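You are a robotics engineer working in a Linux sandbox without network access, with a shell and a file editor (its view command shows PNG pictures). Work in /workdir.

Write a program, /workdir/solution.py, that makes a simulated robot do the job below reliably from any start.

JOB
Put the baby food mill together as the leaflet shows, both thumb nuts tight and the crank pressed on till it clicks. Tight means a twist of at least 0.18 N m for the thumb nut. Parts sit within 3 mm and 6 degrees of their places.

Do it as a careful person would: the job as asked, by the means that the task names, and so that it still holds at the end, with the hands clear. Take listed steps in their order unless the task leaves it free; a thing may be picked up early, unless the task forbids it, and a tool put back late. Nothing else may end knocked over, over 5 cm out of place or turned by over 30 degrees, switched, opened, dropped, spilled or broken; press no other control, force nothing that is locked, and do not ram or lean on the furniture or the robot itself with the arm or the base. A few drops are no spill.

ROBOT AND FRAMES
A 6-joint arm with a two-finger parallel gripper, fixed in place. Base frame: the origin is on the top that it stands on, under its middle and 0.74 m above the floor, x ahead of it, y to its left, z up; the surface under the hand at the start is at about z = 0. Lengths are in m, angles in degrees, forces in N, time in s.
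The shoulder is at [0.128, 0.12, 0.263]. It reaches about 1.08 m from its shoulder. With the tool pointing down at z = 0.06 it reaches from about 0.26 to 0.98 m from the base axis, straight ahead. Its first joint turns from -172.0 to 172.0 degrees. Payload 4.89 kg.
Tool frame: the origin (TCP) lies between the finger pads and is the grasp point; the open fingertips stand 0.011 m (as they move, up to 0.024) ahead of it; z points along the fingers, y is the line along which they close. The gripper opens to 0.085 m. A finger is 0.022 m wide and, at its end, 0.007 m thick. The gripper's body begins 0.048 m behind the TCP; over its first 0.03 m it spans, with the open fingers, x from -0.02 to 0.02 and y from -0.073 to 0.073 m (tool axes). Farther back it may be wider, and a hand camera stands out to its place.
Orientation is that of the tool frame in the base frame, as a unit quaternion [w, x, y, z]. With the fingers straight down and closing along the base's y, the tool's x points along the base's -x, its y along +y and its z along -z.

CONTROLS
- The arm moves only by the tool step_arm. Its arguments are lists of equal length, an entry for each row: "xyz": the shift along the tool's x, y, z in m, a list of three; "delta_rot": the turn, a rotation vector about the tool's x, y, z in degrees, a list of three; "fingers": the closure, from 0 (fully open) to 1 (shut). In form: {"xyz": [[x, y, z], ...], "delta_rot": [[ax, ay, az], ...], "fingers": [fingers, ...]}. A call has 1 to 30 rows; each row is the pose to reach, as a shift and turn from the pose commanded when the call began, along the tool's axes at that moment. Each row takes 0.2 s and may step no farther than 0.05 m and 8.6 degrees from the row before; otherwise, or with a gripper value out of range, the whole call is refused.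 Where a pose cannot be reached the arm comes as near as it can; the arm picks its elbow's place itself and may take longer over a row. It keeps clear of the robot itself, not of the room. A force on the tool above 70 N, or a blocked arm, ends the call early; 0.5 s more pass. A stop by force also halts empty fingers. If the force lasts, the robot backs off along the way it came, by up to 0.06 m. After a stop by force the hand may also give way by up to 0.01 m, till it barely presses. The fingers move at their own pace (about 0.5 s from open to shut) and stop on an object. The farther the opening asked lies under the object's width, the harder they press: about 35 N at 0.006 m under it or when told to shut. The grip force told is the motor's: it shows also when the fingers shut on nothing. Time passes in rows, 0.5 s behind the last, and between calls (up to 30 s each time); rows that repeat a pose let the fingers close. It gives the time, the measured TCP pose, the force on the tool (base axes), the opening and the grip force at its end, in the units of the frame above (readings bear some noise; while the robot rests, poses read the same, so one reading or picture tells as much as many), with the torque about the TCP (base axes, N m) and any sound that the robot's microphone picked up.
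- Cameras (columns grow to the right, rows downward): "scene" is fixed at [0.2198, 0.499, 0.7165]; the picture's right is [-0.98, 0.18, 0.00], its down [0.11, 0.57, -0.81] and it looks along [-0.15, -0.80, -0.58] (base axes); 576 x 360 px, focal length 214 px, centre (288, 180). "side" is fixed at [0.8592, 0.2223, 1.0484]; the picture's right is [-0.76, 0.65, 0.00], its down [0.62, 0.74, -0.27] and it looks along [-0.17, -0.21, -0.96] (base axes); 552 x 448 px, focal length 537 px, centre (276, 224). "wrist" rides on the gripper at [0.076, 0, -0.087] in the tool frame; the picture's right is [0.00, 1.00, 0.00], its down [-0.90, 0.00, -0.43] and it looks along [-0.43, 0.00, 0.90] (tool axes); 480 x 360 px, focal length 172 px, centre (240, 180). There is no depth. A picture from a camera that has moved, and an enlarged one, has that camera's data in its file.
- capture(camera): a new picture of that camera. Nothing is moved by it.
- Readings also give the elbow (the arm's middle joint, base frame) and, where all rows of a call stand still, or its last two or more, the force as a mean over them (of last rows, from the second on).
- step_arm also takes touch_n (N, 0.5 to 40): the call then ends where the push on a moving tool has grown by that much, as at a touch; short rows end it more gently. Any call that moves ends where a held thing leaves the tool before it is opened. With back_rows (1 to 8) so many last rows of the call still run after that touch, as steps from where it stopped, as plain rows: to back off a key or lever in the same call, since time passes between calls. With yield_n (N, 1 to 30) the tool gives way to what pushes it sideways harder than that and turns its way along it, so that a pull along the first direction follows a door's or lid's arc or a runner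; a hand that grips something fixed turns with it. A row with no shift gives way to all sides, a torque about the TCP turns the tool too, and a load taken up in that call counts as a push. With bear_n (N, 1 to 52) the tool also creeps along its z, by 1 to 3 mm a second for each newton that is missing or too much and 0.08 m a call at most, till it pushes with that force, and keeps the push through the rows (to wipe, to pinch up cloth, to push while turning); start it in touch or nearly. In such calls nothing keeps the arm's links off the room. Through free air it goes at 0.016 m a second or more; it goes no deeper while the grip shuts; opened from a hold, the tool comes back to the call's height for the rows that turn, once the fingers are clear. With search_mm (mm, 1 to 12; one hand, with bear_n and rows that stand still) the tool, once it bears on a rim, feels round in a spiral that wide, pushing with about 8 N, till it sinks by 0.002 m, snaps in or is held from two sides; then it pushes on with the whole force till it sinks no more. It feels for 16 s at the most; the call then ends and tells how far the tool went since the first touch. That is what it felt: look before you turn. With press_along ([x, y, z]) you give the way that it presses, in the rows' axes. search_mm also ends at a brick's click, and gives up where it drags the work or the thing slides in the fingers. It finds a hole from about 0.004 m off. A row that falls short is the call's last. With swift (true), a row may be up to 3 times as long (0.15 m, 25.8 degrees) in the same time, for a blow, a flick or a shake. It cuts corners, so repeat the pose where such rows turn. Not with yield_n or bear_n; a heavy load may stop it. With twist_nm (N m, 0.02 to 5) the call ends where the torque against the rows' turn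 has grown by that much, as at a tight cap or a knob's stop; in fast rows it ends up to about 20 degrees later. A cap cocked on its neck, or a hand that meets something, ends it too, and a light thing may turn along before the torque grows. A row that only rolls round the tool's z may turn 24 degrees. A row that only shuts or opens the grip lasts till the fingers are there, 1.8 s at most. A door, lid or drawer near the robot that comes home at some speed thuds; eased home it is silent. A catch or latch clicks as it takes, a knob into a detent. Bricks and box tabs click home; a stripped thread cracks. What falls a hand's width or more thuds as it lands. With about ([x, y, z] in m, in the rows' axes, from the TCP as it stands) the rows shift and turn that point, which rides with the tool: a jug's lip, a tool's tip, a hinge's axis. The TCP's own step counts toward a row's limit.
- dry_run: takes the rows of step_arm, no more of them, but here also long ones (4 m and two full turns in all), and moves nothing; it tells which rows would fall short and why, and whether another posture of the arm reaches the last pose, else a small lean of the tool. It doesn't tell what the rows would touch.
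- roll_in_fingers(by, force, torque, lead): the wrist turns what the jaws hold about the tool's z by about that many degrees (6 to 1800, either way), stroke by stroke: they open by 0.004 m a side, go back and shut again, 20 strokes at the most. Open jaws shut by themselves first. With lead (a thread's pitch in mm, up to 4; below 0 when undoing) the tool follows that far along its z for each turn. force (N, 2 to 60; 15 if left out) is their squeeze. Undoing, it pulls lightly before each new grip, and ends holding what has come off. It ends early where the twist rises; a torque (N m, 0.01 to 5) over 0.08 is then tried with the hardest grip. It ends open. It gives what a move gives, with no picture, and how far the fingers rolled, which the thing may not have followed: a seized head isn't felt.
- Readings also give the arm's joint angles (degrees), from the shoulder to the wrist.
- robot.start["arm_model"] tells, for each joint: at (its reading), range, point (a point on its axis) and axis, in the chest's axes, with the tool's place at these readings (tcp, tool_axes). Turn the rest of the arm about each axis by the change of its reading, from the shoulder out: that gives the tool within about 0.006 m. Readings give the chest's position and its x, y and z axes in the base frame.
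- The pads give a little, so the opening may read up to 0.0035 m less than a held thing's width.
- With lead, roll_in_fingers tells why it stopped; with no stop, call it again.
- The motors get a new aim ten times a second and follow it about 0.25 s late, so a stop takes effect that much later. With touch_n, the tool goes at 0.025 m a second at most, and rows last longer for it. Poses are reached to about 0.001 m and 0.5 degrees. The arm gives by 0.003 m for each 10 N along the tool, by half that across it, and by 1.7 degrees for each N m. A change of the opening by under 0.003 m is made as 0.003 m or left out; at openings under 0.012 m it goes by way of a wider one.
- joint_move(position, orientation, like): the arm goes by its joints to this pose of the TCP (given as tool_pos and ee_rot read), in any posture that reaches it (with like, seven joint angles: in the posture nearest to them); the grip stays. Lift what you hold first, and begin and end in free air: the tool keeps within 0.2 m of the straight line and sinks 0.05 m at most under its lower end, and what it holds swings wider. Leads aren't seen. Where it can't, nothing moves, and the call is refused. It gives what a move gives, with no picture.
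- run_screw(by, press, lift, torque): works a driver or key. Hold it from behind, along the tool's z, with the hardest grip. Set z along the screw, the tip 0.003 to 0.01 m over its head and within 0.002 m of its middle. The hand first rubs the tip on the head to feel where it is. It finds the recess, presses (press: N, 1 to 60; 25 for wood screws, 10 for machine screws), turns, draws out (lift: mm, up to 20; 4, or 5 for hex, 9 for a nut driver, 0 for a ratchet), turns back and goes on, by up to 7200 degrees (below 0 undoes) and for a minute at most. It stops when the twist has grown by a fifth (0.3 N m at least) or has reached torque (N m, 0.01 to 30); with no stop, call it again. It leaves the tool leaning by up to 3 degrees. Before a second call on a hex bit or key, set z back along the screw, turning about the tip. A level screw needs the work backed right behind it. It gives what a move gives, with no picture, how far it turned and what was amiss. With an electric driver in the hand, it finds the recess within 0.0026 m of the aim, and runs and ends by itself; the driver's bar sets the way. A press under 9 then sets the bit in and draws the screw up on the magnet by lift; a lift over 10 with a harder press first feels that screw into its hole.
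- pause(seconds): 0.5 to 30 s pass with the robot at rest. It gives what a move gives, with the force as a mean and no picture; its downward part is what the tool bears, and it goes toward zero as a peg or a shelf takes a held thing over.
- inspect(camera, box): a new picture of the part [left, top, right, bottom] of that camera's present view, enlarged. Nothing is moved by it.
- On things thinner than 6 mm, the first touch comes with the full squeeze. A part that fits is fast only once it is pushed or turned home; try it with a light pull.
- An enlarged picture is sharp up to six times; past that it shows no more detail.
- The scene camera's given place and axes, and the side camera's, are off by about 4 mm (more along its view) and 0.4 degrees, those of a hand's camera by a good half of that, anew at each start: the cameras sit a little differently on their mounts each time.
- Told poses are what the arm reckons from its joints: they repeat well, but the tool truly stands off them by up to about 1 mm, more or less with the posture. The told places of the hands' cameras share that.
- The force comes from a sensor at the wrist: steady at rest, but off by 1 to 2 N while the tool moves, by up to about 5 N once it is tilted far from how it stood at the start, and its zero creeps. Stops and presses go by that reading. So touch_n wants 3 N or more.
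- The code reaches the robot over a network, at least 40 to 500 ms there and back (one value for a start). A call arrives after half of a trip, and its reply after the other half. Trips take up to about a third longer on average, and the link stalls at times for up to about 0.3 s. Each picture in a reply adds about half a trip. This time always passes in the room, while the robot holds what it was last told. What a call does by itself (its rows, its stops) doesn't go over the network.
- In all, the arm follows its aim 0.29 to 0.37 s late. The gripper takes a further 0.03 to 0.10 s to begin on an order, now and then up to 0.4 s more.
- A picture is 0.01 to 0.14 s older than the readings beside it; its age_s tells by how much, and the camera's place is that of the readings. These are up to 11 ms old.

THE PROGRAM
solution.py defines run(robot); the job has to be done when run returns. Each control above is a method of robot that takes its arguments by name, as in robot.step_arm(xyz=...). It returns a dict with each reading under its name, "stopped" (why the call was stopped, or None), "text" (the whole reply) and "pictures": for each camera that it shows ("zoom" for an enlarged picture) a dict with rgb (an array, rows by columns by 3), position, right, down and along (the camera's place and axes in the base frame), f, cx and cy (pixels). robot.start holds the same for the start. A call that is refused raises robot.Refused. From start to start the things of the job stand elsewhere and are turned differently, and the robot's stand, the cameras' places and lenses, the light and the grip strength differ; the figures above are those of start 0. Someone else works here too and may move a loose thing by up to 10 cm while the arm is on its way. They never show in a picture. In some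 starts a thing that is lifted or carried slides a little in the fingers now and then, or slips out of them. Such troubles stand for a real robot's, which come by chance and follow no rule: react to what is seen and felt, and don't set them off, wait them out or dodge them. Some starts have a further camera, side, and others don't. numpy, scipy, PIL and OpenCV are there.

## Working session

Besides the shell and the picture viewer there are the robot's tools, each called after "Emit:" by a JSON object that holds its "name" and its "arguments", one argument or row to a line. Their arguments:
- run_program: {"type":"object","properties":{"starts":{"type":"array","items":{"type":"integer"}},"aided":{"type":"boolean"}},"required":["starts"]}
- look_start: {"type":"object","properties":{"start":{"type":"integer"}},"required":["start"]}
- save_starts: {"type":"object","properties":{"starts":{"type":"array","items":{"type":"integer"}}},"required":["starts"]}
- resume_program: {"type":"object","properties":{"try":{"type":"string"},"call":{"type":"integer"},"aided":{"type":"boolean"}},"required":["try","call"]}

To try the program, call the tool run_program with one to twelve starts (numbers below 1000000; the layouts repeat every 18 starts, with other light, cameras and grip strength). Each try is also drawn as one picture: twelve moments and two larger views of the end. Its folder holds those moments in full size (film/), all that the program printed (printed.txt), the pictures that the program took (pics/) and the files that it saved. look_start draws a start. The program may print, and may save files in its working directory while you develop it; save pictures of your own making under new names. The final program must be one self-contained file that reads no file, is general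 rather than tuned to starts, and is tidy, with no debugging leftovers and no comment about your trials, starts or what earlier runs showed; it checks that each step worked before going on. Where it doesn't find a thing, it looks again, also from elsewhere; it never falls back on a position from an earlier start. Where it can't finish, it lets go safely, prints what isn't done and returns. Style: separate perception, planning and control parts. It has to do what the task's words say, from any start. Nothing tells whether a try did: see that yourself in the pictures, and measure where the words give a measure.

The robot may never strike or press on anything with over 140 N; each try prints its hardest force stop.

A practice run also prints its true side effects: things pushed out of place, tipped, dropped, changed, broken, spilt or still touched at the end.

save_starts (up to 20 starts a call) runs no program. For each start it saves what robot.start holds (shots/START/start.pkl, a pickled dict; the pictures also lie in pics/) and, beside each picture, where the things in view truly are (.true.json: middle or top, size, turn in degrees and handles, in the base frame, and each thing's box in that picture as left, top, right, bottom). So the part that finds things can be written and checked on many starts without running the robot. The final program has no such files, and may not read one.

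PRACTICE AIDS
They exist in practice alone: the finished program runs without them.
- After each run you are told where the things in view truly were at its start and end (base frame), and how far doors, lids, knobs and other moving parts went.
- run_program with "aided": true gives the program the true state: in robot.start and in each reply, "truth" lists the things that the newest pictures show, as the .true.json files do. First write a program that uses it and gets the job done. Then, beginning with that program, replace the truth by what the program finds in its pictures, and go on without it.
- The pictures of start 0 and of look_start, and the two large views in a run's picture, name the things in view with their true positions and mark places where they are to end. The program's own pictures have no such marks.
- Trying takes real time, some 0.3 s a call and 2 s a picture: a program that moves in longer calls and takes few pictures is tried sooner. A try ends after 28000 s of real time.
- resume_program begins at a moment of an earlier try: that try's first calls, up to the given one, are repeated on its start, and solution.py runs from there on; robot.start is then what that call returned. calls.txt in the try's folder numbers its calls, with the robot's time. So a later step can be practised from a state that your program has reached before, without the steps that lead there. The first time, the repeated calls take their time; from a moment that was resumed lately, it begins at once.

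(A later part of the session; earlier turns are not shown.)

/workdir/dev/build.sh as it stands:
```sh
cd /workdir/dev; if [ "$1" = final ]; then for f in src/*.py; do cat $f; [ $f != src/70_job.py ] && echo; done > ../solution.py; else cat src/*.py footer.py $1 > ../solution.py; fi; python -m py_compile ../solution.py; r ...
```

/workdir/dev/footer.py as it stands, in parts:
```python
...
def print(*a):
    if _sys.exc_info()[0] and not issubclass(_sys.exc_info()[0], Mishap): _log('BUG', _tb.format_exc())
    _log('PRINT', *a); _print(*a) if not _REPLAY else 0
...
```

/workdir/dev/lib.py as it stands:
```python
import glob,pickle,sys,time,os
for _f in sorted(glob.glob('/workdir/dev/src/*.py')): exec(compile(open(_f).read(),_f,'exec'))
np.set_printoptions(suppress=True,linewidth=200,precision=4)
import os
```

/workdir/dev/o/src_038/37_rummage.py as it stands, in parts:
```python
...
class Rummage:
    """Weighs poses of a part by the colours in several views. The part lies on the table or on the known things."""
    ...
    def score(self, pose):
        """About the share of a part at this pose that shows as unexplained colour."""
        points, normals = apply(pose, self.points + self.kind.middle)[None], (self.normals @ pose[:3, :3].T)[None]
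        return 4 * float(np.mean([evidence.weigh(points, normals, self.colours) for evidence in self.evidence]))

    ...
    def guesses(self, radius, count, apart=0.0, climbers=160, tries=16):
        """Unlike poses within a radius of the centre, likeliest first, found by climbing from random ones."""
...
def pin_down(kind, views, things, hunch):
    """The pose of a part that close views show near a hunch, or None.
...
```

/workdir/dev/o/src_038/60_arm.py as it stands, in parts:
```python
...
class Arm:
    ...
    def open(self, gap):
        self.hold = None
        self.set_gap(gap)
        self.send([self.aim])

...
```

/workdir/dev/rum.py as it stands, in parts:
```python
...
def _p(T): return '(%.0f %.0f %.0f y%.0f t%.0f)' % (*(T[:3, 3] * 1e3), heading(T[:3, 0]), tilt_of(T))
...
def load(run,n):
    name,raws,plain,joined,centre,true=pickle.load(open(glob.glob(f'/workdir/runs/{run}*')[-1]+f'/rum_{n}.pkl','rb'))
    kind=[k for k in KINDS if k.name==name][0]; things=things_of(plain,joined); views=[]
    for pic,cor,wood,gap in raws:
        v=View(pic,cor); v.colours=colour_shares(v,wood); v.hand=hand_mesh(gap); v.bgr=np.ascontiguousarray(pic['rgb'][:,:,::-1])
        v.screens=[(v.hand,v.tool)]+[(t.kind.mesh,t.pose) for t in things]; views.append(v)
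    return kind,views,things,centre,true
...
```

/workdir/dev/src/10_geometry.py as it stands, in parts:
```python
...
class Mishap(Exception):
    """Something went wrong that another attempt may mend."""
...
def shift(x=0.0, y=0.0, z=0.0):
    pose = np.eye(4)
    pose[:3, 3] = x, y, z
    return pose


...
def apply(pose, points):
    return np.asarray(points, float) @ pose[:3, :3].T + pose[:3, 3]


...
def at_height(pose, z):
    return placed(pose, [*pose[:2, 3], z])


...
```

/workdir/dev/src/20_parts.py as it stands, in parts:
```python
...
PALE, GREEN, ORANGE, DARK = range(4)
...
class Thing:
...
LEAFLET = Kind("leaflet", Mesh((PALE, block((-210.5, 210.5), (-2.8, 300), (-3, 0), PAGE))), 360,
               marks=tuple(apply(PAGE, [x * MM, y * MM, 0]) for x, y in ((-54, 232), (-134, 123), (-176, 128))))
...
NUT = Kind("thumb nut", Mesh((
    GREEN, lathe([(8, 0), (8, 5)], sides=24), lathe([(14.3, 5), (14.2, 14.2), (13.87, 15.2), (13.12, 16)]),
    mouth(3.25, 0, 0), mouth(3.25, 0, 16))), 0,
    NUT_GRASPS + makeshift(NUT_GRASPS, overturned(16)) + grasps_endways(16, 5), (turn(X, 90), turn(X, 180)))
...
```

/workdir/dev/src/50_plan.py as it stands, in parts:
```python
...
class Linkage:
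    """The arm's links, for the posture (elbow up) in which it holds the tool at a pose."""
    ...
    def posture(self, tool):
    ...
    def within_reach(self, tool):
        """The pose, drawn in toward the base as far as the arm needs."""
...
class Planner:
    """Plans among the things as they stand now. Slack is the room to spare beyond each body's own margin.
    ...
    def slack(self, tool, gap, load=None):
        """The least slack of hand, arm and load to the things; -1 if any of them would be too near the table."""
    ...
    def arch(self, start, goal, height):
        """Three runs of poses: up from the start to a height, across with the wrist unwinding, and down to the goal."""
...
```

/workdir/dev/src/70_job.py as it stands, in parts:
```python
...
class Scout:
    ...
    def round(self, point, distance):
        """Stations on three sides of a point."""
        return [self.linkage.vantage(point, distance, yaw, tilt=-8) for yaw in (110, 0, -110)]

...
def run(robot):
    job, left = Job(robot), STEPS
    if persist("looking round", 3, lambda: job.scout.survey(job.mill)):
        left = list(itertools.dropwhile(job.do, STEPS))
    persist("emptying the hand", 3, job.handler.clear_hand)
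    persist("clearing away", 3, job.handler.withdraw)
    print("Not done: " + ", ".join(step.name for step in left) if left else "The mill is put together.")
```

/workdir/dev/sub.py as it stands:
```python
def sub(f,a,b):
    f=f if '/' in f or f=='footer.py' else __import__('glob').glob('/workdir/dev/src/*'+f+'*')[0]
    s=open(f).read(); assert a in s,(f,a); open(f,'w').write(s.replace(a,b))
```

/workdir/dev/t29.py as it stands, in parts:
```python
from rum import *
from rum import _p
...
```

```bash
cd /workdir/dev; cat rum.py; cat s.sh; ls ../runs | tail -20; grep -v fit# ../runs/039_start406/log.txt | grep -n "guesses\|trace" | cut -c1-220 | tail -30
```

```text
from lib import *
KINDS=(LEAFLET, POT, HOPPER, DISC, PADDLE, SLEEVE, BAR, NUT, CRANK)
def _p(T): return '(%.0f %.0f %.0f y%.0f t%.0f)' % (*(T[:3, 3] * 1e3), heading(T[:3, 0]), tilt_of(T))
def mill(joined):
    mesh = POT.mesh
    for i, pose in joined: mesh = mesh.joined(STEPS[i].kind.mesh, pose)
    return Kind('mill', mesh, 180) if joined else POT
def things_of(plain, joined): return [Thing(mill(joined) if n in ('mill', 'pot') else [k for k in KINDS if k.name == n][0], p) for n, p in plain]
def load(run,n):
    name,raws,plain,joined,centre,true=pickle.load(open(glob.glob(f'/workdir/runs/{run}*')[-1]+f'/rum_{n}.pkl','rb'))
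    kind=[k for k in KINDS if k.name==name][0]; things=things_of(plain,joined); views=[]
    for pic,cor,wood,gap in raws:
        v=View(pic,cor); v.colours=colour_shares(v,wood); v.hand=hand_mesh(gap); v.bgr=np.ascontiguousarray(pic['rgb'][:,:,::-1])
        v.screens=[(v.hand,v.tool)]+[(t.kind.mesh,t.pose) for t in things]; views.append(v)
    return kind,views,things,centre,true
def draw(v,kind,poses,im=None):
    im=v.bgr.copy() if im is None else im
    for pose,c in zip(poses,((255,0,0),(0,0,255),(255,255,0))):
        for q in Outline(kind.mesh,inverse(v.pose)@pose,v,700,4).pixels: cv2.circle(im,tuple(np.round(q).astype(int)),1,c,-1)
    return im
if __name__=='__main__':
    kind,views,things,centre,true=load(sys.argv[1],sys.argv[2]); wide=len(sys.argv)>3
    t0=time.time(); R=Rummage(kind,views,things,centre); G=R.guesses(float(sys.argv[3]),3,apart=.05) if wide else R.guesses(kind.size/2+.03,10); print(kind.name,'true',true,'%.1fs'%(time.time()-t0))
    res=[]
    for g in G:
        if wide: print(_p(g),np.round(apply(g,kind.middle)*1e3),'%.2f'%R.score(g)); res.append((R.score(g),g)); continue
        p,f=fit_resting(views,kind,g,.004,True); s=R.score(p); res.append((f.support+s/2,p))
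        print(_p(g),'%.2f'%R.score(g),'->',_p(p),np.round(apply(p,kind.middle)*1e3),'sup %.2f n %d score %.2f low %.1f'%(f.support,f.points,s,apply(p,kind.cloud)[:,2].min()*1e3))
    res.sort(key=lambda t:-t[0]); cols=np.unique(R.colours)
    top=np.hstack([draw(v,kind,[r[1] for r in res[:1]]) for v in views[:3]])
    ev=np.hstack([cv2.cvtColor(np.uint8(np.clip(e.odds[1:-1,1:-1][:,:,cols].max(2)*128+127,0,255)),cv2.COLOR_GRAY2BGR) for e in R.evidence[:3]])
    cv2.imwrite('a.png',np.vstack([top,cv2.resize(ev,None,fx=1,fy=.5,interpolation=cv2.INTER_AREA)]))
# s.sh run : events only
for d in /workdir/runs/$1*; do echo "== $d"; grep "PRINT\|END\|Error\|BUG\|  File\|lower.*False\|LOGFAIL\|\] lose\|final False\|NO WAY\|leant\|INJECTED at\|\] trace\|stopped.*force on the tool\|blocked\|out of reach" $d/log.txt | sed 's/ (.*\..s cpu)//; s/ {.*} / /; s/ gap .* M \[[^]]*\]//; s/array(//g' | grep -v "\] feel left" | sed 's/ pick (.*final/ final/' | cut -c1-${W:-200} | head -${N:-45}; done
037_start410
037_start411
038_start406
038_start409
038_start412
038_start413
038_start414
038_start415
038_start416
038_start417
038_start418
038_start419
038_start420
038_start421
039_start403
039_start406
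039_start409
039_start410
039_start416
039_start419
471:[602 1599s] trace thumb nut NOT FOUND mid [ 554. -313.  207.] (547.9 -318.2 204.5 | yaw 131.5 tilt 75.0) TRUE [] (15.8s cpu)
475:[609 1634s] guesses thumb nut rum_609.pkl [ 650. -336.  120.] t167 0.82 [ 652. -335.  117.] t138 0.79 [ 652. -336.  122.] t173 0.79 (6.8s cpu)
476:[609 1634s] trace thumb nut NOT FOUND mid [ 554. -313.  207.] (547.9 -318.2 204.5 | yaw 131.5 tilt 75.0) TRUE [] (17.0s cpu)
480:[616 1670s] guesses thumb nut rum_616.pkl [ 425. -157.  197.] t120 0.50 [ 426. -155.  203.] t109 0.46 [ 423. -157.  201.] t70 0.46 (7.3s cpu)
481:[616 1670s] trace thumb nut NOT FOUND mid [ 554. -313.  207.] (547.9 -318.2 204.5 | yaw 131.5 tilt 75.0) TRUE [] (16.9s cpu)
487:[625 1706s] guesses thumb nut rum_625.pkl [ 555. -310.  207.] t113 0.38 [ 649. -334.  113.] t123 0.29 [ 428. -157.  202.] t109 0.26 (13.4s cpu)
491:[631 1737s] guesses thumb nut rum_631.pkl [ 555. -310.  206.] t109 0.64 [ 554. -311.  200.] t116 0.64 [ 553. -310.  207.] t57 0.59 (6.9s cpu)
492:[631 1737s] trace thumb nut NOT FOUND mid [ 554. -313.  207.] (547.9 -318.2 204.5 | yaw 131.5 tilt 75.0) TRUE [] (15.3s cpu)
496:[638 1772s] guesses thumb nut rum_638.pkl [ 652. -335.  118.] t137 0.81 [ 651. -336.  124.] t169 0.82 [ 651. -336.  122.] t169 0.82 (6.3s cpu)
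497:[638 1772s] trace thumb nut NOT FOUND mid [ 554. -313.  207.] (547.9 -318.2 204.5 | yaw 131.5 tilt 75.0) TRUE [] (15.7s cpu)
501:[645 1807s] guesses thumb nut rum_645.pkl [ 424. -157.  196.] t113 0.57 [ 425. -155.  202.] t111 0.49 [ 424. -156.  202.] t58 0.44 (6.5s cpu)
502:[645 1807s] trace thumb nut NOT FOUND mid [ 554. -313.  207.] (547.9 -318.2 204.5 | yaw 131.5 tilt 75.0) TRUE [] (15.9s cpu)
512:[661 1855s] guesses thumb nut rum_661.pkl [ 649. -334.  115.] t121 0.40 [ 554. -309.  208.] t119 0.24 [ 656. -292.   56.] t113 0.22 (25.6s cpu)
516:[667 1897s] guesses thumb nut rum_667.pkl [ 651. -334.  118.] t138 0.89 [ 650. -335.  121.] t169 0.90 [ 650. -336.  127.] t172 0.87 (6.1s cpu)
517:[667 1897s] trace thumb nut NOT FOUND mid [ 554. -313.  207.] (547.9 -318.2 204.5 | yaw 131.5 tilt 75.0) TRUE [] (14.5s cpu)
521:[674 1930s] guesses thumb nut rum_674.pkl [ 556. -310.  206.] t111 0.64 [ 552. -313.  200.] t127 0.66 [ 554. -309.  211.] t157 0.60 (6.1s cpu)
522:[674 1930s] trace thumb nut FOUND mid [ 554. -313.  206.] (547.7 -317.7 204.3 | yaw 131.2 tilt 74.7) TRUE [] (13.9s cpu)
534:[686 1970s] guesses thumb nut rum_686.pkl [ 556. -311.  206.] t122 0.46 [ 650. -334.  115.] t118 0.34 [ 426. -157.  203.] t112 0.32 (5.8s cpu)
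538:[693 1996s] guesses thumb nut rum_693.pkl [ 555. -310.  205.] t112 0.63 [ 554. -311.  210.] t161 0.63 [ 555. -311.  207.] t61 0.58 (6.1s cpu)
539:[693 1996s] trace thumb nut NOT FOUND mid [ 554. -313.  206.] (547.7 -317.7 204.3 | yaw 131.2 tilt 74.7) TRUE [] (14.5s cpu)
543:[700 2029s] guesses thumb nut rum_700.pkl [ 652. -335.  117.] t137 0.81 [ 650. -336.  125.] t173 0.80 [ 650. -337.  120.] t123 0.78 (6.4s cpu)
544:[700 2029s] trace thumb nut NOT FOUND mid [ 554. -313.  206.] (547.7 -317.7 204.3 | yaw 131.2 tilt 74.7) TRUE [] (15.7s cpu)
548:[707 2065s] guesses thumb nut rum_707.pkl [ 424. -157.  196.] t114 0.56 [ 426. -156.  202.] t108 0.48 [ 423. -157.  204.] t164 0.48 (5.9s cpu)
549:[707 2065s] trace thumb nut NOT FOUND mid [ 554. -313.  206.] (547.7 -317.7 204.3 | yaw 131.2 tilt 74.7) TRUE [] (13.9s cpu)
555:[716 2097s] guesses thumb nut rum_716.pkl [ 555. -309.  208.] t120 0.38 [ 649. -333.  113.] t121 0.29 [ 427. -156.  204.] t117 0.25 (12.3s cpu)
559:[722 2127s] guesses thumb nut rum_722.pkl [ 556. -310.  206.] t109 0.64 [ 554. -314.  202.] t127 0.64 [ 553. -310.  209.] t127 0.60 (5.9s cpu)
560:[722 2127s] trace thumb nut FOUND mid [ 553. -313.  206.] (547.7 -317.7 203.9 | yaw 131.5 tilt 74.6) TRUE [] (13.7s cpu)
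572:[734 2166s] guesses thumb nut rum_734.pkl [ 556. -312.  207.] t117 0.46 [ 649. -335.  115.] t120 0.34 [ 428. -157.  200.] t107 0.31 (5.7s cpu)
576:[741 2192s] guesses thumb nut rum_741.pkl [ 555. -310.  206.] t112 0.63 [ 553. -311.  208.] t58 0.58 [ 555. -311.  213.] t148 0.58 (6.4s cpu)
577:[741 2192s] trace thumb nut FOUND mid [ 553. -313.  206.] (547.7 -318.2 204.2 | yaw 131.5 tilt 74.8) TRUE [] (14.5s cpu)
```

View /workdir/start0/pics/000_side.png

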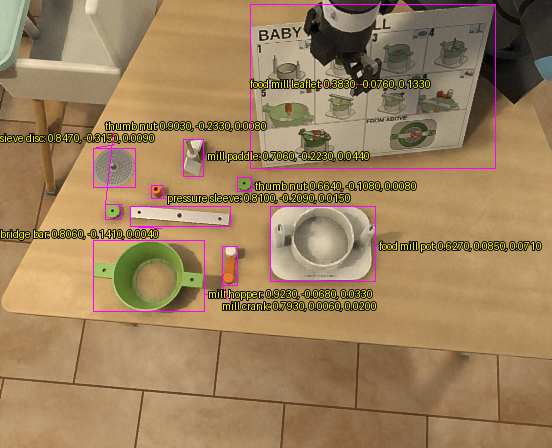

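```bash
cd /workdir/dev; cat lib.py | head -20; cat sub.py; cp -r src o/src_039; python - <<'E'
from sub import sub
sub('rummage','''            np.minimum.at(depths, (colours[keep], rows, columns), seen[keep, 2])
''','''            for colour in (PALE, GREEN, ORANGE) if thing.kind is LEAFLET else [colours[keep]]:
                np.minimum.at(depths, (colour, rows, columns), seen[keep, 2])
''')
sub('rummage','''    """The odds for each colour in a view: 1 where it shows, less if known things account for it, below 0 elsewhere."""
''','''    """The odds for each colour in a view: 1 where it shows, less if known things account for it, below 0 elsewhere.

    The leaflet's print accounts for any colour.
    """
''')
E
sh build.sh
cat > t52.py <<'E'
from rum import *
for n in (674,722,741):
    kind,views,things,centre,true=load('039_start406',n)
    hunch=shift(*centre)@shift(*-kind.middle)
    p=pin_down(kind,views,things,hunch)
    print(n, None if p is None else _p(p))
for n in (625,661,686):
    kind,views,things,centre,true=load('039_start406',n)
    R=Rummage(kind,views,things,centre); print(n,[(np.round(apply(g,kind.middle)*1e3),round(R.score(g),2)) for g in R.guesses(.4,3,apart=.05)])
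E
sed -i 's/^from rum import \*/from rum import *\nfrom rum import _p/' t52.py; python t52.py
```

```text
import glob,pickle,sys,time,os
for _f in sorted(glob.glob('/workdir/dev/src/*.py')): exec(compile(open(_f).read(),_f,'exec'))
np.set_printoptions(suppress=True,linewidth=200,precision=4)
import os
def sub(f,a,b):
    f=f if '/' in f or f=='footer.py' else __import__('glob').glob('/workdir/dev/src/*'+f+'*')[0]
    s=open(f).read(); assert a in s,(f,a); open(f,'w').write(s.replace(a,b))
674 None
722 None
741 None
625 [(array([697., -30., 125.]), 0.23), (array([654.,  37., 125.]), 0.21), (array([698.,  22., 146.]), 0.15)]
661 [(array([649.,  34., 127.]), 0.12), (array([734.,   5., 130.]), 0.11), (array([697., -32., 128.]), 0.09)]
686 [(array([658.,  24., 128.]), 0.33), (array([694., -20., 129.]), 0.28)]
```

```bash
cd /workdir/dev; grep -v fit# ../runs/039_start410/log.txt | grep -n -B8 -A3 "no clear way" | cut -c1-200 | head -70; cat src/60_arm.py
```

```text
302-[396 792s] feel left 1.4 F [-1.2  2.4  0.8] stopped in row 13: the force on the tool changed by as much  (0.0s cpu)
303-[399 796s] identify thumb nut like 0.93 shown 1.00 ok (0.1s cpu)
304-[399 796s] transfer thumb nut t180>t90 pick (722.6 -315.0 27.0 | yaw 13.7 tilt 140.0) roll 146 str 0.936 -> (693.1 -327.4 26.3 | yaw 30.0 tilt 130.0) roll 99 final False (4.3s cpu)
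305-[399 796s] path top 0.07 n 40 slack 0.030 (0.1s cpu)
306-[402 809s] identify thumb nut like 0.92 shown 1.00 ok (0.1s cpu)
307-[404 814s] feel left 0.1 F [ 0.2  1.6 -0.7]  (0.0s cpu)
308-[405 814s] identify thumb nut like 0.50 shown 1.00 ok (0.1s cpu)
309-[406 816s] grip 28.0 -> 27.2 F [ 0.1  1.4 -0.2] (0.0s cpu)
310:[407 818s] MISHAP in path no clear way for the arm
311:[407 818s] PRINT first thumb nut tight: no clear way for the arm
312-[409 825s] fit_held True (-1.8 0.0 16.2 | yaw -87.1 tilt 40.2) (0.3s cpu)
313-[409 825s] path top 0.51 n 32 slack 0.040 (0.0s cpu)
314-[411 832s] path top 0.51 n 30 slack 0.035 (0.0s cpu)
--
329-[434 876s] feel left 3.4 F [ 0.8 -0.1 -0.2] stopped in row 13: the force on the tool changed by as much  (0.0s cpu)
330-[437 879s] identify thumb nut like 0.97 shown 1.00 ok (0.1s cpu)
331-[437 879s] transfer thumb nut t90>t0 pick (693.4 -327.7 26.3 | yaw 30.4 tilt 130.0) roll 99 str 0.647 -> (718.8 -309.0 27.9 | yaw 45.0 tilt 140.0) roll 116 final False (3.7s cpu)
332-[437 879s] path top 0.12 n 22 slack 0.006 (0.4s cpu)
333-[439 888s] identify thumb nut like 0.96 shown 1.00 ok (0.1s cpu)
334-[441 893s] feel left -0.1 F [ 1.4 -2.3 -1.9]  (0.0s cpu)
335-[442 893s] identify thumb nut like 0.75 shown 1.00 ok (0.1s cpu)
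336-[443 895s] grip 28.0 -> 26.9 F [ 1.4 -2.6 -1.7] (0.0s cpu)
337:[444 897s] MISHAP in path no clear way for the arm
338:[444 897s] PRINT first thumb nut tight: no clear way for the arm
339-[446 904s] fit_held True (9.0 -0.0 29.6 | yaw 90.1 tilt 140.1) (0.3s cpu)
340-[446 904s] path top 0.51 n 24 slack 0.035 (0.0s cpu)
341-[448 910s] path top 0.51 n 30 slack 0.035 (0.0s cpu)

# =====================================================================================
# Control: moving the arm and the fingers
# =====================================================================================

MOST_ROWS = 30


class Arm:
    """Sends rows of poses. Rows count from the commanded pose (the aim), so that is tracked beside the measured one."""

    def __init__(self, robot):
        self.robot = robot
        self.closure = 0.0
        self.hold = None
        self.heard = ""
        self.read(robot.start)

    def read(self, reply, aim=None):
        w, x, y, z = reply["ee_rot"]
        self.tool = shift(*reply["tool_pos"])
        self.tool[:3, :3] = Rotation.from_quat([x, y, z, w]).as_matrix()
        self.gap = float(np.clip(reply["finger_gap"], 0, FULL_GAP))
        self.force = np.array(reply["contact_force"])
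        self.stopped = reply["stopped"] or ("out of reach" if "out of reach" in reply["text"] else "")
        self.heard += str(reply.get("heard", ""))
        self.aim = self.tool if aim is None or self.stopped else between(aim, self.tool, 0.35)
        if self.hold is not None and ("left the tool" in self.stopped or self.gap < 0.4 * self.hold):
            self.hold = None
            raise Dropped("the part slipped out of the fingers")

    def send(self, poses, **options):
        """Go through poses a row each; tells whether all of them were gone through."""
        for first in range(0, len(poses), MOST_ROWS):
            batch = poses[first:first + MOST_ROWS]
            rows = [inverse(self.aim) @ pose for pose in batch]
            self.read(self.robot.step_arm(xyz=[row[:3, 3].tolist() for row in rows],
                                          delta_rot=[rotation_vector(row).tolist() for row in rows],
                                          fingers=[self.closure] * len(rows), **options), batch[-1])
            if self.stopped:
                return False
        return True

    def follow(self, path, stride=0.04):
        """Go along a path through free air, easing in and out."""
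        path = [self.aim, *path]
        marks = np.cumsum([0] + [strides(a, b, stride, 7) + 1e-6 for a, b in zip(path, path[1:])])
        count = int(marks[-1]) + 4 if marks[-1] > 1 else 2
        paces = np.minimum(np.minimum(np.arange(1, count + 1), np.arange(count, 0, -1) - 0.5) / 3, 1)
        places = np.interp(np.cumsum(paces) / paces.sum() * marks[-1], marks, np.arange(len(path)))
        rows = [between(path[int(place)], path[min(int(place) + 1, len(path) - 1)], place % 1) for place in places]
        if not self.send(rows + rows[-1:]):
            raise Mishap(f"a move ended early ({self.stopped})")

    def settle(self, goal, points):
        """Go to a pose so that some points of the tool frame stand truly over their places.

        The joints stick on short moves, so each approach comes from a little way off in every direction.
        """
        for attempt in range(6):
            sense = (-1) ** attempt
            aside = goal[:3, 3] + [0.002 * sense, 0.002 * sense, 0.003]
            self.follow([placed(turn([1, 1, 1], 0.8 * sense) @ goal, aside)])
            self.send([goal] * 2)
            if norm((apply(self.tool, points) - apply(goal, points))[:, :2]).max() < 0.00036 + 0.00005 * attempt:
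                break

    def feel(self, goal, touch, edges=(0.0,)):
        """Go straight to a pose until a touch, slowest near the edges (distances before it); tells what is left."""
        start = self.aim
        length = left = max(norm(goal[:3, 3] - start[:3, 3]), 1e-4)
        rows = []
        while left > 0:
            left -= np.clip(0.5 * np.abs(left - np.array(edges)).min() - 0.001, 0.001, 0.005)
            rows.append(between(start, goal, min(1.0, 1 - left / length)))
        self.send(rows, touch_n=touch)
        return float((goal[:3, 3] - self.tool[:3, 3]) @ (goal[:3, 3] - start[:3, 3]) / length)

    def set_gap(self, gap):
        """Set the opening that the next rows carry."""
        self.closure = float(np.clip(1 - gap / FULL_GAP, 0, 1))

    def open(self, gap):
        self.hold = None
        self.set_gap(gap)
        self.send([self.aim])

    def grip(self, width):
        """Shut the fingers; tells whether they hold something of about that width."""
        self.open(0.0)
        if max(0.0015, width - 0.004) < self.gap < width + 0.004:
            self.hold = self.gap
        return self.hold is not None

    def screw(self, pitch, torque):
        """Turn what stands between the fingers down a thread; tells whether the twist rose to the torque."""
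        for _ in range(5):
            self.read(self.robot.roll_in_fingers(by=720, torque=torque, lead=pitch))
            if self.stopped:
                break
        return "torque asked for" in self.stopped

    def clicked(self):
        return "snap" in self.heard or "click" in self.heard

    def press(self, forces):
        """Bear down along the fingers with one force after another until a click, then come off."""
        start = self.aim
        for force in forces:
            if not self.clicked():
                self.send([self.aim] * 10, bear_n=force)
        self.follow([start @ shift(z=-0.03)], 0.015)
        self.aim = self.tool
```

```bash
cd /workdir/dev; cat replay.py; ls x*.py; cat xd2.py
```

```text
# offline replay of a recorded run through its own solution.py (without footer)
import glob,pickle,sys,time,numpy as np
def load(run):
    d=glob.glob('/workdir/runs/%s*'%run)[-1]
    src=open(d+'/solution.py').read().split('# ---------------- development aids')[0]
    import types; m=types.ModuleType('sol'); sys.modules['sol']=m; exec(compile(src,'sol','exec'),m.__dict__)
    f=open(d+'/calls.pkl','rb')
    class R:
        start=pickle.load(f); n=0
        class Refused(Exception): pass
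        def __getattr__(s,name):
            def call(**k):
                try: n,kk,r=pickle.load(f)
                except EOFError: raise SystemExit
                R.n+=1
                if n!=name: print('DIFFERS at',R.n,n,name); raise SystemExit
                return r
            return call
    return m,R()
x1.py
x2.py
x3.py
xd.py
xd2.py
xh.py
xh_plan.py
xlib.py
_DROPS.update(random=(0.2,0.55),seed=1,steps=(2,3,5,6))
```

```bash
cd /workdir/dev; cat > t53.py <<'E'
import replay, pickle, numpy as np, sys
m,R=replay.load('039_start410')
old=m.Planner.path
K=[0]
def path(self,start,goal,gap,load=None,lowest=0.0):
    try: return old(self,start,goal,gap,load,lowest)
    except m.Mishap:
        K[0]+=1
        pickle.dump((R.start, self.points, self.table, self.furniture.data, start,goal,gap,None if load is None else (load.kind.name,load.pose),lowest),open('o/nopath%d.pkl'%K[0],'wb'))
        print('dumped',type(R).n)
        if K[0]==2: raise SystemExit
        raise
m.Planner.path=path
m.run(R)
E
timeout 560 python t53.py 2>&1 | tail -20
```

```text
paddle on the disc's peg: the part slipped out of the fingers
paddle on the disc's peg: the paddle is not where it was
sleeve on the shaft: the part slipped out of the fingers
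first thumb nut tight: the part slipped out of the fingers
dumped 407
first thumb nut tight: no clear way for the arm
dumped 444
```

```bash
cd /workdir/dev; cat > t54.py <<'E'
from lib import *
for k in (1,2):
    st,points,table,furn,start,goal,gap,load,lowest=pickle.load(open('o/nopath%d.pkl'%k,'rb'))
    P=Planner.__new__(Planner); P.linkage=Linkage(st); P.points=points; P.tree=cKDTree(points); P.table=table; P.furniture=cKDTree(furn); P.costs={}
    L=Thing(NUT,load[1])
    print('start',start[:3,3],start[:3,2],P.slack(start,gap,L),P.linkage.posture(start).roll,'goal',goal[:3,3],goal[:3,2],P.slack(goal,gap,L),P.linkage.posture(goal).roll)
    for h in np.arange(.06,.53,.06):
        up,ac,dn=P.arch(start,goal,h)
        print('%.2f'%h,[round(min(P.slack(p,gap,L) for p in run),3) for run in (up,ac,dn)])
    print([round(P.slack(p,gap,L),3) for p in up]); print([round(P.slack(p,gap,L),3) for p in dn[::-1]])
    try: print(len(P.path(start,goal,gap,L)))
    except Mishap as e: print(e)
E
python t54.py
```

```text
start [ 0.722  -0.3161  0.0623] [-0.6367 -0.094  -0.7653] 0.033941984805393635 149.7374104673432 goal [ 0.6931 -0.3269  0.0615] [ 0.6828  0.3474 -0.6427] 0.011678464224621597 99.25006648774648
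0.06 [0.034, -0.035, 0.012]
0.12 [0.034, -0.007, -0.006]
0.18 [0.034, -0.006, -0.006]
0.24 [0.034, -0.006, -0.006]
0.30 [0.034, 0.04, -0.006]
0.36 [0.034, 0.04, -0.006]
0.42 [0.034, 0.04, -0.006]
0.48 [0.034, 0.04, -0.006]
[0.034, 0.04, 0.04, 0.04, 0.04, 0.04, 0.04, 0.04, 0.04, 0.04, 0.04, 0.04, 0.04, 0.04, 0.04, 0.04, 0.04, 0.04, 0.04, 0.04, 0.04, 0.04, 0.04]
[0.012, 0.003, -0.005, -0.006, -0.006, -0.006, -0.006, -0.006, -0.006, -0.006, 0.008, 0.023, 0.04, 0.04, 0.04, 0.04, 0.04, 0.04, 0.04, 0.04, 0.04, 0.04]
no clear way for the arm
start [ 0.693  -0.3275  0.0607] [ 0.6618  0.3883 -0.6413] 0.016795280268617915 98.7833561674337 goal [ 0.7183 -0.3091  0.063 ] [-0.4513 -0.4547 -0.7678] 0.035 116.2690371649698
0.06 [0.017, -0.047, 0.035]
0.12 [-0.006, -0.006, 0.035]
0.18 [-0.006, -0.006, 0.035]
0.24 [-0.006, -0.006, 0.035]
0.30 [-0.006, 0.04, 0.035]
0.36 [-0.006, 0.04, 0.035]
0.42 [-0.006, 0.04, 0.035]
0.48 [-0.006, 0.04, 0.035]
[0.017, 0.008, 0.0, -0.006, -0.006, -0.006, -0.006, -0.006, -0.006, -0.005, 0.01, 0.027, 0.04, 0.04, 0.04, 0.04, 0.04, 0.04, 0.04, 0.04, 0.04, 0.04]
[0.035, 0.04, 0.04, 0.04, 0.04, 0.04, 0.04, 0.04, 0.04, 0.04, 0.04, 0.04, 0.04, 0.04, 0.04, 0.04, 0.04, 0.04, 0.04, 0.04, 0.04, 0.04]
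no clear way for the arm
```

```bash
cd /workdir/dev; python - <<'E'
from sub import sub
sub('plan','''    def arch(self, start, goal, height):
        """Three runs of poses: up from the start to a height, across with the wrist unwinding, and down to the goal."""
''','''    def arch(self, start, goal, height, drift):
        """Three runs of poses: up from the start to a height, across with the wrist unwinding, and down to the goal.

        The run across lies aside by the drift.
        """
''')
sub('plan','''        tops = [self.linkage.within_reach(at_height(pose, max(height, pose[2, 3]))) for pose in (start, goal)]
''','''        tops = [self.linkage.within_reach(shift(*drift) @ at_height(pose, max(height, pose[2, 3])))
                for pose in (start, goal)]
''')
sub('plan','''        for height in np.arange(np.clip(min(start[2, 3], goal[2, 3]), lowest, 0.5), 0.53, 0.03):
            up, across, down = self.arch(start, goal, height)
            if any(self.slack(pose, gap, load) < floor for pose in up + down):
                continue
            least = min(self.slack(pose, gap, load) for pose in across)
            if least > best_slack + 0.002:
                best, best_slack = up + across + down, least
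            if least > 0.022:
                break
        if best is None:
            raise Mishap("no clear way for the arm")
        return best
''','''        for drift in DRIFTS:
            for height in np.arange(np.clip(min(start[2, 3], goal[2, 3]), lowest, 0.5), 0.53, 0.03):
                up, across, down = self.arch(start, goal, height, drift)
                if any(self.slack(pose, gap, load) < floor for pose in up + down):
                    continue
                least = min(self.slack(pose, gap, load) for pose in across)
                if least > best_slack + 0.002:
                    best, best_slack = up + across + down, least
                if least > 0.022:
                    break
            if best is not None:
                return best
        raise Mishap("no clear way for the arm")
''')
sub('plan','''MOST_RESTS = 5
''','''MOST_RESTS = 5
DRIFTS = 0.08 * np.array([0 * X, X, Y, -Y, -X])
''')
E
sed -i 's/P.arch(start,goal,h)/P.arch(start,goal,h,DRIFTS[1])/' t54.py; python t54.py | cut -c1-150; grep -n "arch(" src/*.py footer.py; awk 'length>120' src/*.py
```

```text
start [ 0.722  -0.3161  0.0623] [-0.6367 -0.094  -0.7653] 0.033941984805393635 149.7374104673432 goal [ 0.6931 -0.3269  0.0615] [ 0.6828  0.3474 -0.64
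0.06 [0.016, -1.0, -1.0]
0.12 [0.034, -0.038, -0.024]
0.18 [0.034, -0.011, -0.021]
0.24 [0.034, 0.04, -0.014]
0.30 [0.034, 0.04, -0.011]
0.36 [0.034, 0.04, -0.009]
0.42 [0.034, 0.04, -0.008]
0.48 [0.034, 0.04, -0.006]
[0.034, 0.04, 0.04, 0.04, 0.04, 0.04, 0.04, 0.04, 0.04, 0.04, 0.04, 0.04, 0.04, 0.04, 0.04, 0.04, 0.04, 0.04, 0.04, 0.04, 0.04, 0.04, 0.04]
[0.012, 0.004, -0.005, -0.006, -0.006, -0.006, -0.006, -0.006, -0.003, 0.006, 0.022, 0.039, 0.04, 0.04, 0.04, 0.04, 0.04, 0.04, 0.04, 0.04, 0.04, 0.04
39
start [ 0.693  -0.3275  0.0607] [ 0.6618  0.3883 -0.6413] 0.016795280268617915 98.7833561674337 goal [ 0.7183 -0.3091  0.063 ] [-0.4513 -0.4547 -0.767
0.06 [-1.0, -1.0, 0.035]
0.12 [-1.0, -0.036, 0.035]
0.18 [-0.014, -0.001, 0.035]
0.24 [-0.007, 0.04, 0.035]
0.30 [-0.005, 0.04, 0.035]
0.36 [-0.003, 0.04, 0.035]
0.42 [-0.002, 0.04, 0.035]
0.48 [-0.004, 0.04, 0.035]
[0.017, 0.008, 0.003, -0.002, -0.004, -0.004, -0.002, -0.0, 0.002, 0.01, 0.026, 0.04, 0.04, 0.04, 0.04, 0.04, 0.04, 0.04, 0.04, 0.04, 0.04, 0.04, 0.04
[0.035, 0.04, 0.04, 0.04, 0.04, 0.04, 0.04, 0.04, 0.04, 0.04, 0.04, 0.04, 0.04, 0.04, 0.04, 0.04, 0.04, 0.04, 0.04, 0.04, 0.04, 0.04]
45
src/50_plan.py:145:    def arch(self, start, goal, height, drift):
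src/50_plan.py:171:                up, across, down = self.arch(start, goal, height, drift)
src/70_job.py:42:    def search(self, stations, wanted):
src/70_job.py:73:        self.search(stations, [leaflet, mill])
src/70_job.py:77:        self.search(self.sweep(heading(mill.middle)), parts)
src/70_job.py:97:            views += self.search(self.overlooks() if thing.kind is LEAFLET else stations, [thing])
```

```bash
cd /workdir/dev; cat src/10_geometry.py src/30_fit.py
```

```text
"""Puts a baby food mill together: hopper, sieve disc, paddle, sleeve, bridge bar, two thumb nuts and crank.

The parts are found with the wrist camera, by their colours and by fitting their edges to its pictures.
"""
import collections
import itertools
from dataclasses import dataclass, replace
from functools import cached_property

import cv2
import numpy as np
from scipy.spatial import ConvexHull, cKDTree
from scipy.spatial.transform import Rotation


class Mishap(Exception):
    """Something went wrong that another attempt may mend."""


class Dropped(Mishap):
    """The held part has left the fingers."""


# =====================================================================================
# Geometry: a pose is a 4 x 4 matrix; lengths are in m and angles in degrees
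# =====================================================================================

X, Y, Z = np.eye(3)
MM = 0.001


def shift(x=0.0, y=0.0, z=0.0):
    pose = np.eye(4)
    pose[:3, 3] = x, y, z
    return pose


def turn(axis, degrees=1.0):
    pose = np.eye(4)
    pose[:3, :3] = Rotation.from_rotvec(np.radians(degrees) * np.asarray(axis, float)).as_matrix()
    return pose


def inverse(pose):
    result = np.eye(4)
    result[:3, :3] = pose[:3, :3].T
    result[:3, 3] = -pose[:3, :3].T @ pose[:3, 3]
    return result


def apply(pose, points):
    return np.asarray(points, float) @ pose[:3, :3].T + pose[:3, 3]


def placed(pose, position):
    """The same orientation at another position."""
    result = pose.copy()
    result[:3, 3] = position
    return result


def at_height(pose, z):
    return placed(pose, [*pose[:2, 3], z])


def nudge(amounts):
    """The pose for a shift (first three amounts) and a rotation vector (last three)."""
    return placed(turn(amounts[3:6]), amounts[:3])


def rotation_vector(pose):
    return np.degrees(Rotation.from_matrix(pose[:3, :3]).as_rotvec())


def between(a, b, share):
    """The pose that lies this share of the straight way from a to b."""
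    return placed(a @ turn(rotation_vector(inverse(a) @ b), share), a[:3, 3] + share * (b[:3, 3] - a[:3, 3]))


def strides(a, b, length, angle):
    """How many strides of that length and angle lie between two poses."""
    return max(norm(b[:3, 3] - a[:3, 3]) / length, norm(rotation_vector(inverse(a) @ b)) / angle)


def heading(vector):
    return float(np.degrees(np.arctan2(vector[1], vector[0])))


def tilt_of(pose):
    return float(np.degrees(np.arccos(np.clip(pose[2, 2], -1, 1))))


def wrap(degrees, period=360.0):
    return (degrees + period / 2) % period - period / 2


def norm(vectors):
    return np.linalg.norm(vectors, axis=-1)


def unit(vectors):
    return vectors / np.maximum(norm(vectors), 1e-12)[..., None]


def ramp(values, low, high):
    return np.clip((values - low) / (high - low), 0, 1)


def outside(points, corners):
    """How far points lie outside the hull of some corners, seen from above; below zero within it."""
    sides = ConvexHull(corners[:, :2]).equations
    return (points[:, :2] @ sides[:, :2].T + sides[:, 2]).max(1)


class Mesh:
    """Closed shells made of flat convex faces, each shell in one colour, with the edges between the faces."""

    CREASE = np.cos(np.radians(28))

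    def __init__(self, *coloured):
        self.shells = [(colour, shell) for colour, *shells in coloured for shell in shells]
        vertices, faces, colours = [], [], []
        for colour, (points, polygons) in self.shells:
            faces += [[len(vertices) + i for i in polygon] for polygon in polygons]
            colours += [colour] * len(polygons)
            vertices += list(points)
        self.vertices = points = np.array(vertices, float)
        self.normals = unit(np.array([np.cross(points[face], np.roll(points[face], -1, 0)).sum(0) for face in faces]))
        self.anchors = points[[face[0] for face in faces]]
        fans = np.array([(face[0], face[k], face[k + 1], i)
                         for i, face in enumerate(faces) for k in range(1, len(face) - 1)])
        self.triangles, self.owners = fans[:, :3], fans[:, 3]
        self.colours = np.array(colours)[self.owners]
        sides = {}
        for i, face in enumerate(faces):
            for a, b in zip(face, face[1:] + face[:1]):
                sides.setdefault((min(a, b), max(a, b)), []).append(i)
        self.edges = np.array(list(sides))
        self.flanks = np.array([(pair[0], pair[-1]) for pair in sides.values()])
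        bend = (self.normals[self.flanks[:, 0]] * self.normals[self.flanks[:, 1]]).sum(1)
        self.creased = (bend < self.CREASE) | (self.flanks[:, 0] == self.flanks[:, 1])

    def joined(self, other, pose):
        """This mesh with another one fixed to it at a pose."""
        moved = [(colour, (apply(pose, points), polygons)) for colour, (points, polygons) in other.shells]
        return Mesh(*self.shells, *moved)

    def facing(self, to_camera):
        eye = inverse(to_camera)[:3, 3]
        return ((eye - self.anchors) * self.normals).sum(1) > 0

    def drawn_edges(self, to_camera):
        """The edges that a line drawing from this side would hold, hidden ones included."""
        front = self.facing(to_camera)[self.flanks]
        return self.edges[(front[:, 0] != front[:, 1]) | (front[:, 0] & self.creased)]

    def front_triangles(self, to_camera):
        """The camera-frame corners and the colours of the triangles that face a camera."""
        front = self.facing(to_camera)[self.owners]
        return apply(to_camera, self.vertices)[self.triangles[front]], self.colours[front]

    def scatter(self, spacing):
        """Points spread over the surface, with the triangles that they lie on."""
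        corners = self.vertices[self.triangles]
        areas = norm(np.cross(corners[:, 1] - corners[:, 0], corners[:, 2] - corners[:, 0])) / 2
        chance = np.random.default_rng(0)
        which = chance.choice(len(areas), int(8 * areas.sum() / spacing ** 2), p=areas / areas.sum())
        points = (corners[which] * chance.dirichlet(np.ones(3), len(which))[:, :, None]).sum(1)
        keep = np.unique(np.round(points / spacing), axis=0, return_index=True)[1]
        return points[keep], which[keep]


def lathe(profile, x=0.0, sides=32, closed=False):
    """A turned shell from (radius, height) pairs in mm, bottom to top along the outside; a ring if closed."""
    angles = np.arange(sides) * 2 * np.pi / sides
    points = [(x + r * np.cos(a), r * np.sin(a), z) for r, z in profile for a in angles]
    rings = len(profile)
    polygons = [[i * sides + k, i * sides + (k + 1) % sides,
                 (i + 1) % rings * sides + (k + 1) % sides, (i + 1) % rings * sides + k]
                for i in range(rings if closed else rings - 1) for k in range(sides)]
    if not closed:
        polygons += [list(range(sides))[::-1], list(range((rings - 1) * sides, rings * sides))]
    return np.array(points) * MM, polygons


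def prism(outline, low, high, pose=np.eye(4)):
    """An upright shell over a convex, counter-clockwise outline in mm."""
    n = len(outline)
    points = [(x, y, z) for z in (low, high) for x, y in outline]
    polygons = [[k, (k + 1) % n, n + (k + 1) % n, n + k] for k in range(n)]
    return apply(pose, np.array(points) * MM), polygons + [list(range(n))[::-1], list(range(n, 2 * n))]


def block(xs, ys, zs, pose=np.eye(4)):
    (x0, x1), (y0, y1) = sorted(xs), sorted(ys)
    return prism([(x0, y0), (x1, y0), (x1, y1), (x0, y1)], *zs, pose)


def mouth(radius, x, z, sides=24):
    """The mouth of an upright hole: one face that shows as a circle, from below if it is at the foot."""
    angles = np.arange(sides) * (2 if z else -2) * np.pi / sides
    return np.array([(x + radius * np.cos(a), radius * np.sin(a), z) for a in angles]) * MM, [list(range(sides))]


def rounded(half_x, half_y, radius, steps=5):
    """The outline of a rectangle with round corners."""
    corners = [(1, 1), (-1, 1), (-1, -1), (1, -1)]
    return [(sx * (half_x - radius) + radius * np.cos(a), sy * (half_y - radius) + radius * np.sin(a))
            for i, (sx, sy) in enumerate(corners) for a in np.linspace(i, i + 1, steps + 1) * np.pi / 2]

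# =====================================================================================
# Perception: pictures, and fitting a mesh's edges to them
# =====================================================================================

NEAR = 0.005


class View:
    """A picture with the pose of its camera, and the things that may hide others in it (its screens)."""

    def __init__(self, picture, correction):
        rgb = np.asarray(picture["rgb"], np.float32)
        self.f = float(picture["f"])
        self.centre = np.array([picture["cx"], picture["cy"]], float) - 0.5
        self.size = np.array(rgb.shape[1::-1])
        axes = np.array([picture["right"], picture["down"], picture["along"]], float).T
        told = shift(*picture["position"])
        told[:3, :3] = Rotation.from_matrix(axes).as_matrix()
        self.tool = told @ inverse(MOUNT)
        self.pose = told @ correction
        self.screens = []
        red, green, blue = np.moveaxis(np.log(rgb + 12), 2, 0)
        self.brightness = cv2.GaussianBlur(rgb.mean(2), (0, 0), 0.8)
        self.chroma = cv2.GaussianBlur(np.dstack([red - green, green - blue]), (0, 0), 0.8)
        shade = cv2.GaussianBlur(np.sqrt(rgb + 4).mean(2) / 6, (0, 0), 0.8)
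        self.channels = np.dstack([shade, self.chroma * np.float32([1.6, 1.2])])
        self.colours = self.hand = None
        self.covers = {}

    def pixels(self, camera_points):
        return self.centre + self.f * camera_points[..., :2] / np.maximum(camera_points[..., 2:], 1e-3)

    def project(self, points):
        return self.pixels(apply(inverse(self.pose), points))

    def holds(self, pixels, margin=0.0):
        return ((pixels >= margin) & (pixels <= self.size - 1 - margin)).all(-1)

    def shows(self, points):
        """Whether most of the points lie in the picture."""
        return self.holds(self.project(points)).mean() > 0.7

    def sample(self, image, pixels):
        return cv2.remap(image, pixels.astype(np.float32), None, cv2.INTER_LINEAR, borderMode=cv2.BORDER_REPLICATE)

    def paint(self, mesh, pose):
        """An image with the mesh's colours where it shows, and -1 elsewhere."""
        canvas = np.full(self.size[::-1], -1, np.int8)
        corners, colours = mesh.front_triangles(inverse(self.pose) @ pose)
        for i in np.argsort(-norm(corners.mean(1))):
            polygon = corners[i] if corners[i, :, 2].min() > NEAR else ahead_of_camera(corners[i])
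            if len(polygon):
                eighths = np.round(self.pixels(polygon) * 8).astype(np.int32)
                cv2.fillConvexPoly(canvas, eighths, int(colours[i]), shift=3)
        return canvas

    def uncovered(self):
        """The pixels that none of the screens covers."""
        free = np.ones(self.size[::-1], bool)
        for mesh, pose in self.screens:
            key = id(mesh), pose.tobytes()
            if key not in self.covers:
                self.covers[key] = cv2.dilate(np.uint8(self.paint(mesh, pose) >= 0), np.ones((5, 5))) > 0
            free &= ~self.covers[key]
        return free


def ahead_of_camera(polygon):
    """The part of a camera-frame polygon that lies ahead of the camera."""
    result = []
    for a, b in zip(polygon, np.roll(polygon, -1, 0)):
        if a[2] > NEAR:
            result.append(a)
        if (a[2] > NEAR) != (b[2] > NEAR):
            result.append(a + (b - a) * (NEAR - a[2]) / (b[2] - a[2]))
    return np.array(result)


def hidden(points, triangles, slack=0.0006):
    """Which camera-frame points lie behind any of the camera-frame triangles."""
    if not len(points):
        return np.zeros(0, bool)
    triangles = triangles[(triangles[:, :, 2] > NEAR).all(1)]
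    flat, spots = triangles[:, :, :2] / triangles[:, :, 2:], points[:, :2] / points[:, 2:]
    near = (flat.max(1) > spots.min(0)).all(1) & (flat.min(1) < spots.max(0)).all(1)
    a, b, c = np.moveaxis(triangles[near], 1, 0)
    volume = (a * np.cross(b, c)).sum(1)
    solid = np.abs(volume) > 1e-15
    shares = [(points @ (np.cross(p, q)[solid] / volume[solid, None]).T) for p, q in ((b, c), (c, a), (a, b))]
    total = sum(shares)
    inside = np.minimum(np.minimum(shares[0], shares[1]), shares[2]) > 1e-4
    return (inside & (total > 1 + slack / points[:, 2:])).any(1)


class Outline:
    """Points along the edges of a mesh that show in a view, with the edges' directions in the picture."""

    def __init__(self, mesh, to_camera, view, count=400, spacing=4.0):
        edges = mesh.drawn_edges(to_camera)
        ends = apply(to_camera, mesh.vertices)[edges]
        ahead = (ends[:, :, 2] > 0.02).all(1)
        edges, pixels = edges[ahead], view.pixels(ends[ahead])
        near = (pixels.max(1) > 0).all(1) & (pixels.min(1) < view.size).all(1)
        edges, pixels = edges[near], pixels[near]
        spans = pixels[:, 1] - pixels[:, 0]
        lengths = np.minimum(norm(spans), view.size[0])
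        marks = np.arange(spacing / 2, lengths.sum(), max(spacing, lengths.sum() / count))
        which = np.searchsorted(np.cumsum(lengths), marks)
        share = (np.cumsum(lengths)[which] - marks) / lengths[which]
        points = mesh.vertices[edges[which, 0]] * (1 - share[:, None]) + mesh.vertices[edges[which, 1]] * share[:, None]
        seen = apply(to_camera, points)
        keep = view.holds(view.pixels(seen), 3)
        blockers = [mesh.front_triangles(to_camera)[0]]
        blockers += [other.front_triangles(inverse(view.pose) @ pose)[0] for other, pose in view.screens]
        keep[keep] = ~hidden(seen[keep], np.concatenate(blockers))
        self.points = points[keep]
        self.pixels = view.pixels(seen[keep])
        self.along = unit(spans[which][keep])
        self.across = self.along[:, ::-1] * [-1, 1]

    def steps(self, view, reach, most=5):
        """For each point, the offsets across its edge and the strengths of the clearest steps in the picture."""
        offsets = np.arange(-np.ceil(reach) - 2, np.ceil(reach) + 3)
        line = self.pixels[:, None] + offsets[:, None] * self.across[:, None]
        rows = np.array([view.sample(view.channels, line + k * self.along[:, None]) for k in (-2, -1, 0, 1, 2)])
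        profile = rows.mean(0)
        slope = norm(profile[:, 2:] - profile[:, :-2]) / 2
        sideways = norm(rows[3] + rows[4] - rows[0] - rows[1])[:, 1:-1] / 6
        left, middle, right = slope[:, :-2], slope[:, 1:-1], slope[:, 2:]
        peak = (middle > left) & (middle >= right) & view.holds(line[:, 2:-2], 1)
        strength = np.where(peak, np.maximum(middle - sideways[:, 1:-1] - 0.003, 0), 0)
        place = offsets[2:-2] + 0.5 * (right - left) / np.maximum(2 * middle - left - right, 1e-9) * peak
        best = np.argsort(-strength, 1)[:, :most]
        strength = np.take_along_axis(strength, best, 1)
        return np.take_along_axis(place, best, 1), strength / (strength + 0.03)


@dataclass
class Fit:
    values: np.ndarray
    support: float
    points: int


def align(tracks, priors, reaches, start=0.0):
    """Find the values that lay meshes' edges on the steps in their pictures.

    A track is (mesh, view, function from the values to the mesh's pose in the camera's frame). The values may
    stray from zero by about their priors. Each round looks across the edges as far as one of the reaches (m).
    """
    priors = np.maximum(priors, 1e-9)
    state, support, count = start / priors, 0.0, 0
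    for reach in reaches:
        rows, places, strengths, widths = [], [], [], []
        for mesh, view, to_camera in tracks:
            pose = to_camera(state * priors)
            outline = Outline(mesh, pose, view)
            if len(outline.points) < 4:
                continue
            width = float(np.clip(reach * view.f / np.median(apply(pose, outline.points)[:, 2]), 3, 60))
            moved = [view.pixels(apply(to_camera((state + 1e-3 * way) * priors), outline.points))
                     for way in np.eye(len(priors))]
            rows.append(((np.array(moved) - outline.pixels) * outline.across).sum(2).T / 1e-3)
            place, strength = outline.steps(view, width)
            places.append(place)
            strengths.append(strength)
            widths.append(np.full(len(place), width))
        if not rows:
            return Fit(state * priors, 0.0, 0)
        rows, places, strengths, widths = map(np.concatenate, (rows, places, strengths, widths))
        change = np.zeros(len(priors))
        for share in np.geomspace(0.6, 0.12, 14):
            blur = np.maximum(share * widths, 0.7)[:, None]
            pull = strengths * np.exp(-0.5 * ((places - (rows @ change)[:, None]) / blur) ** 2)
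            total = pull.sum(1) + 1e-9
            weight = total / (total + 0.15) / (2 + blur[:, 0]) ** 2
            normal = rows.T @ (rows * weight[:, None]) + np.eye(len(priors))
            change = np.linalg.solve(normal, rows.T @ (weight * (pull * places).sum(1) / total) - state)
        state += change
        close = np.abs(places - (rows @ change)[:, None]) < 1.5
        support, count = float(((strengths * close).max(1) > 0.15).mean()), len(rows)
    return Fit(state * priors, support, count)


def refine(mesh, pose, views, frame, priors, reaches, guesses=()):
    """The pose that fits the views best, moved along and about the axes of a frame; also the fit.

    The search begins at the pose itself and at each of the other guesses.
    """
    def moved(values):
        return frame @ nudge(values) @ inverse(frame) @ pose

    tracks = [(mesh, view, lambda values, eye=inverse(view.pose): eye @ moved(values)) for view in views]
    best = align(tracks, priors, reaches)
    for guess in guesses:
        change = inverse(frame) @ guess @ inverse(pose) @ frame
        fit = align(tracks, priors, reaches, np.r_[change[:3, 3], rotation_vector(change)])
        if fit.support > best.support + 0.015:
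            best = fit
    return moved(best.values), best
```

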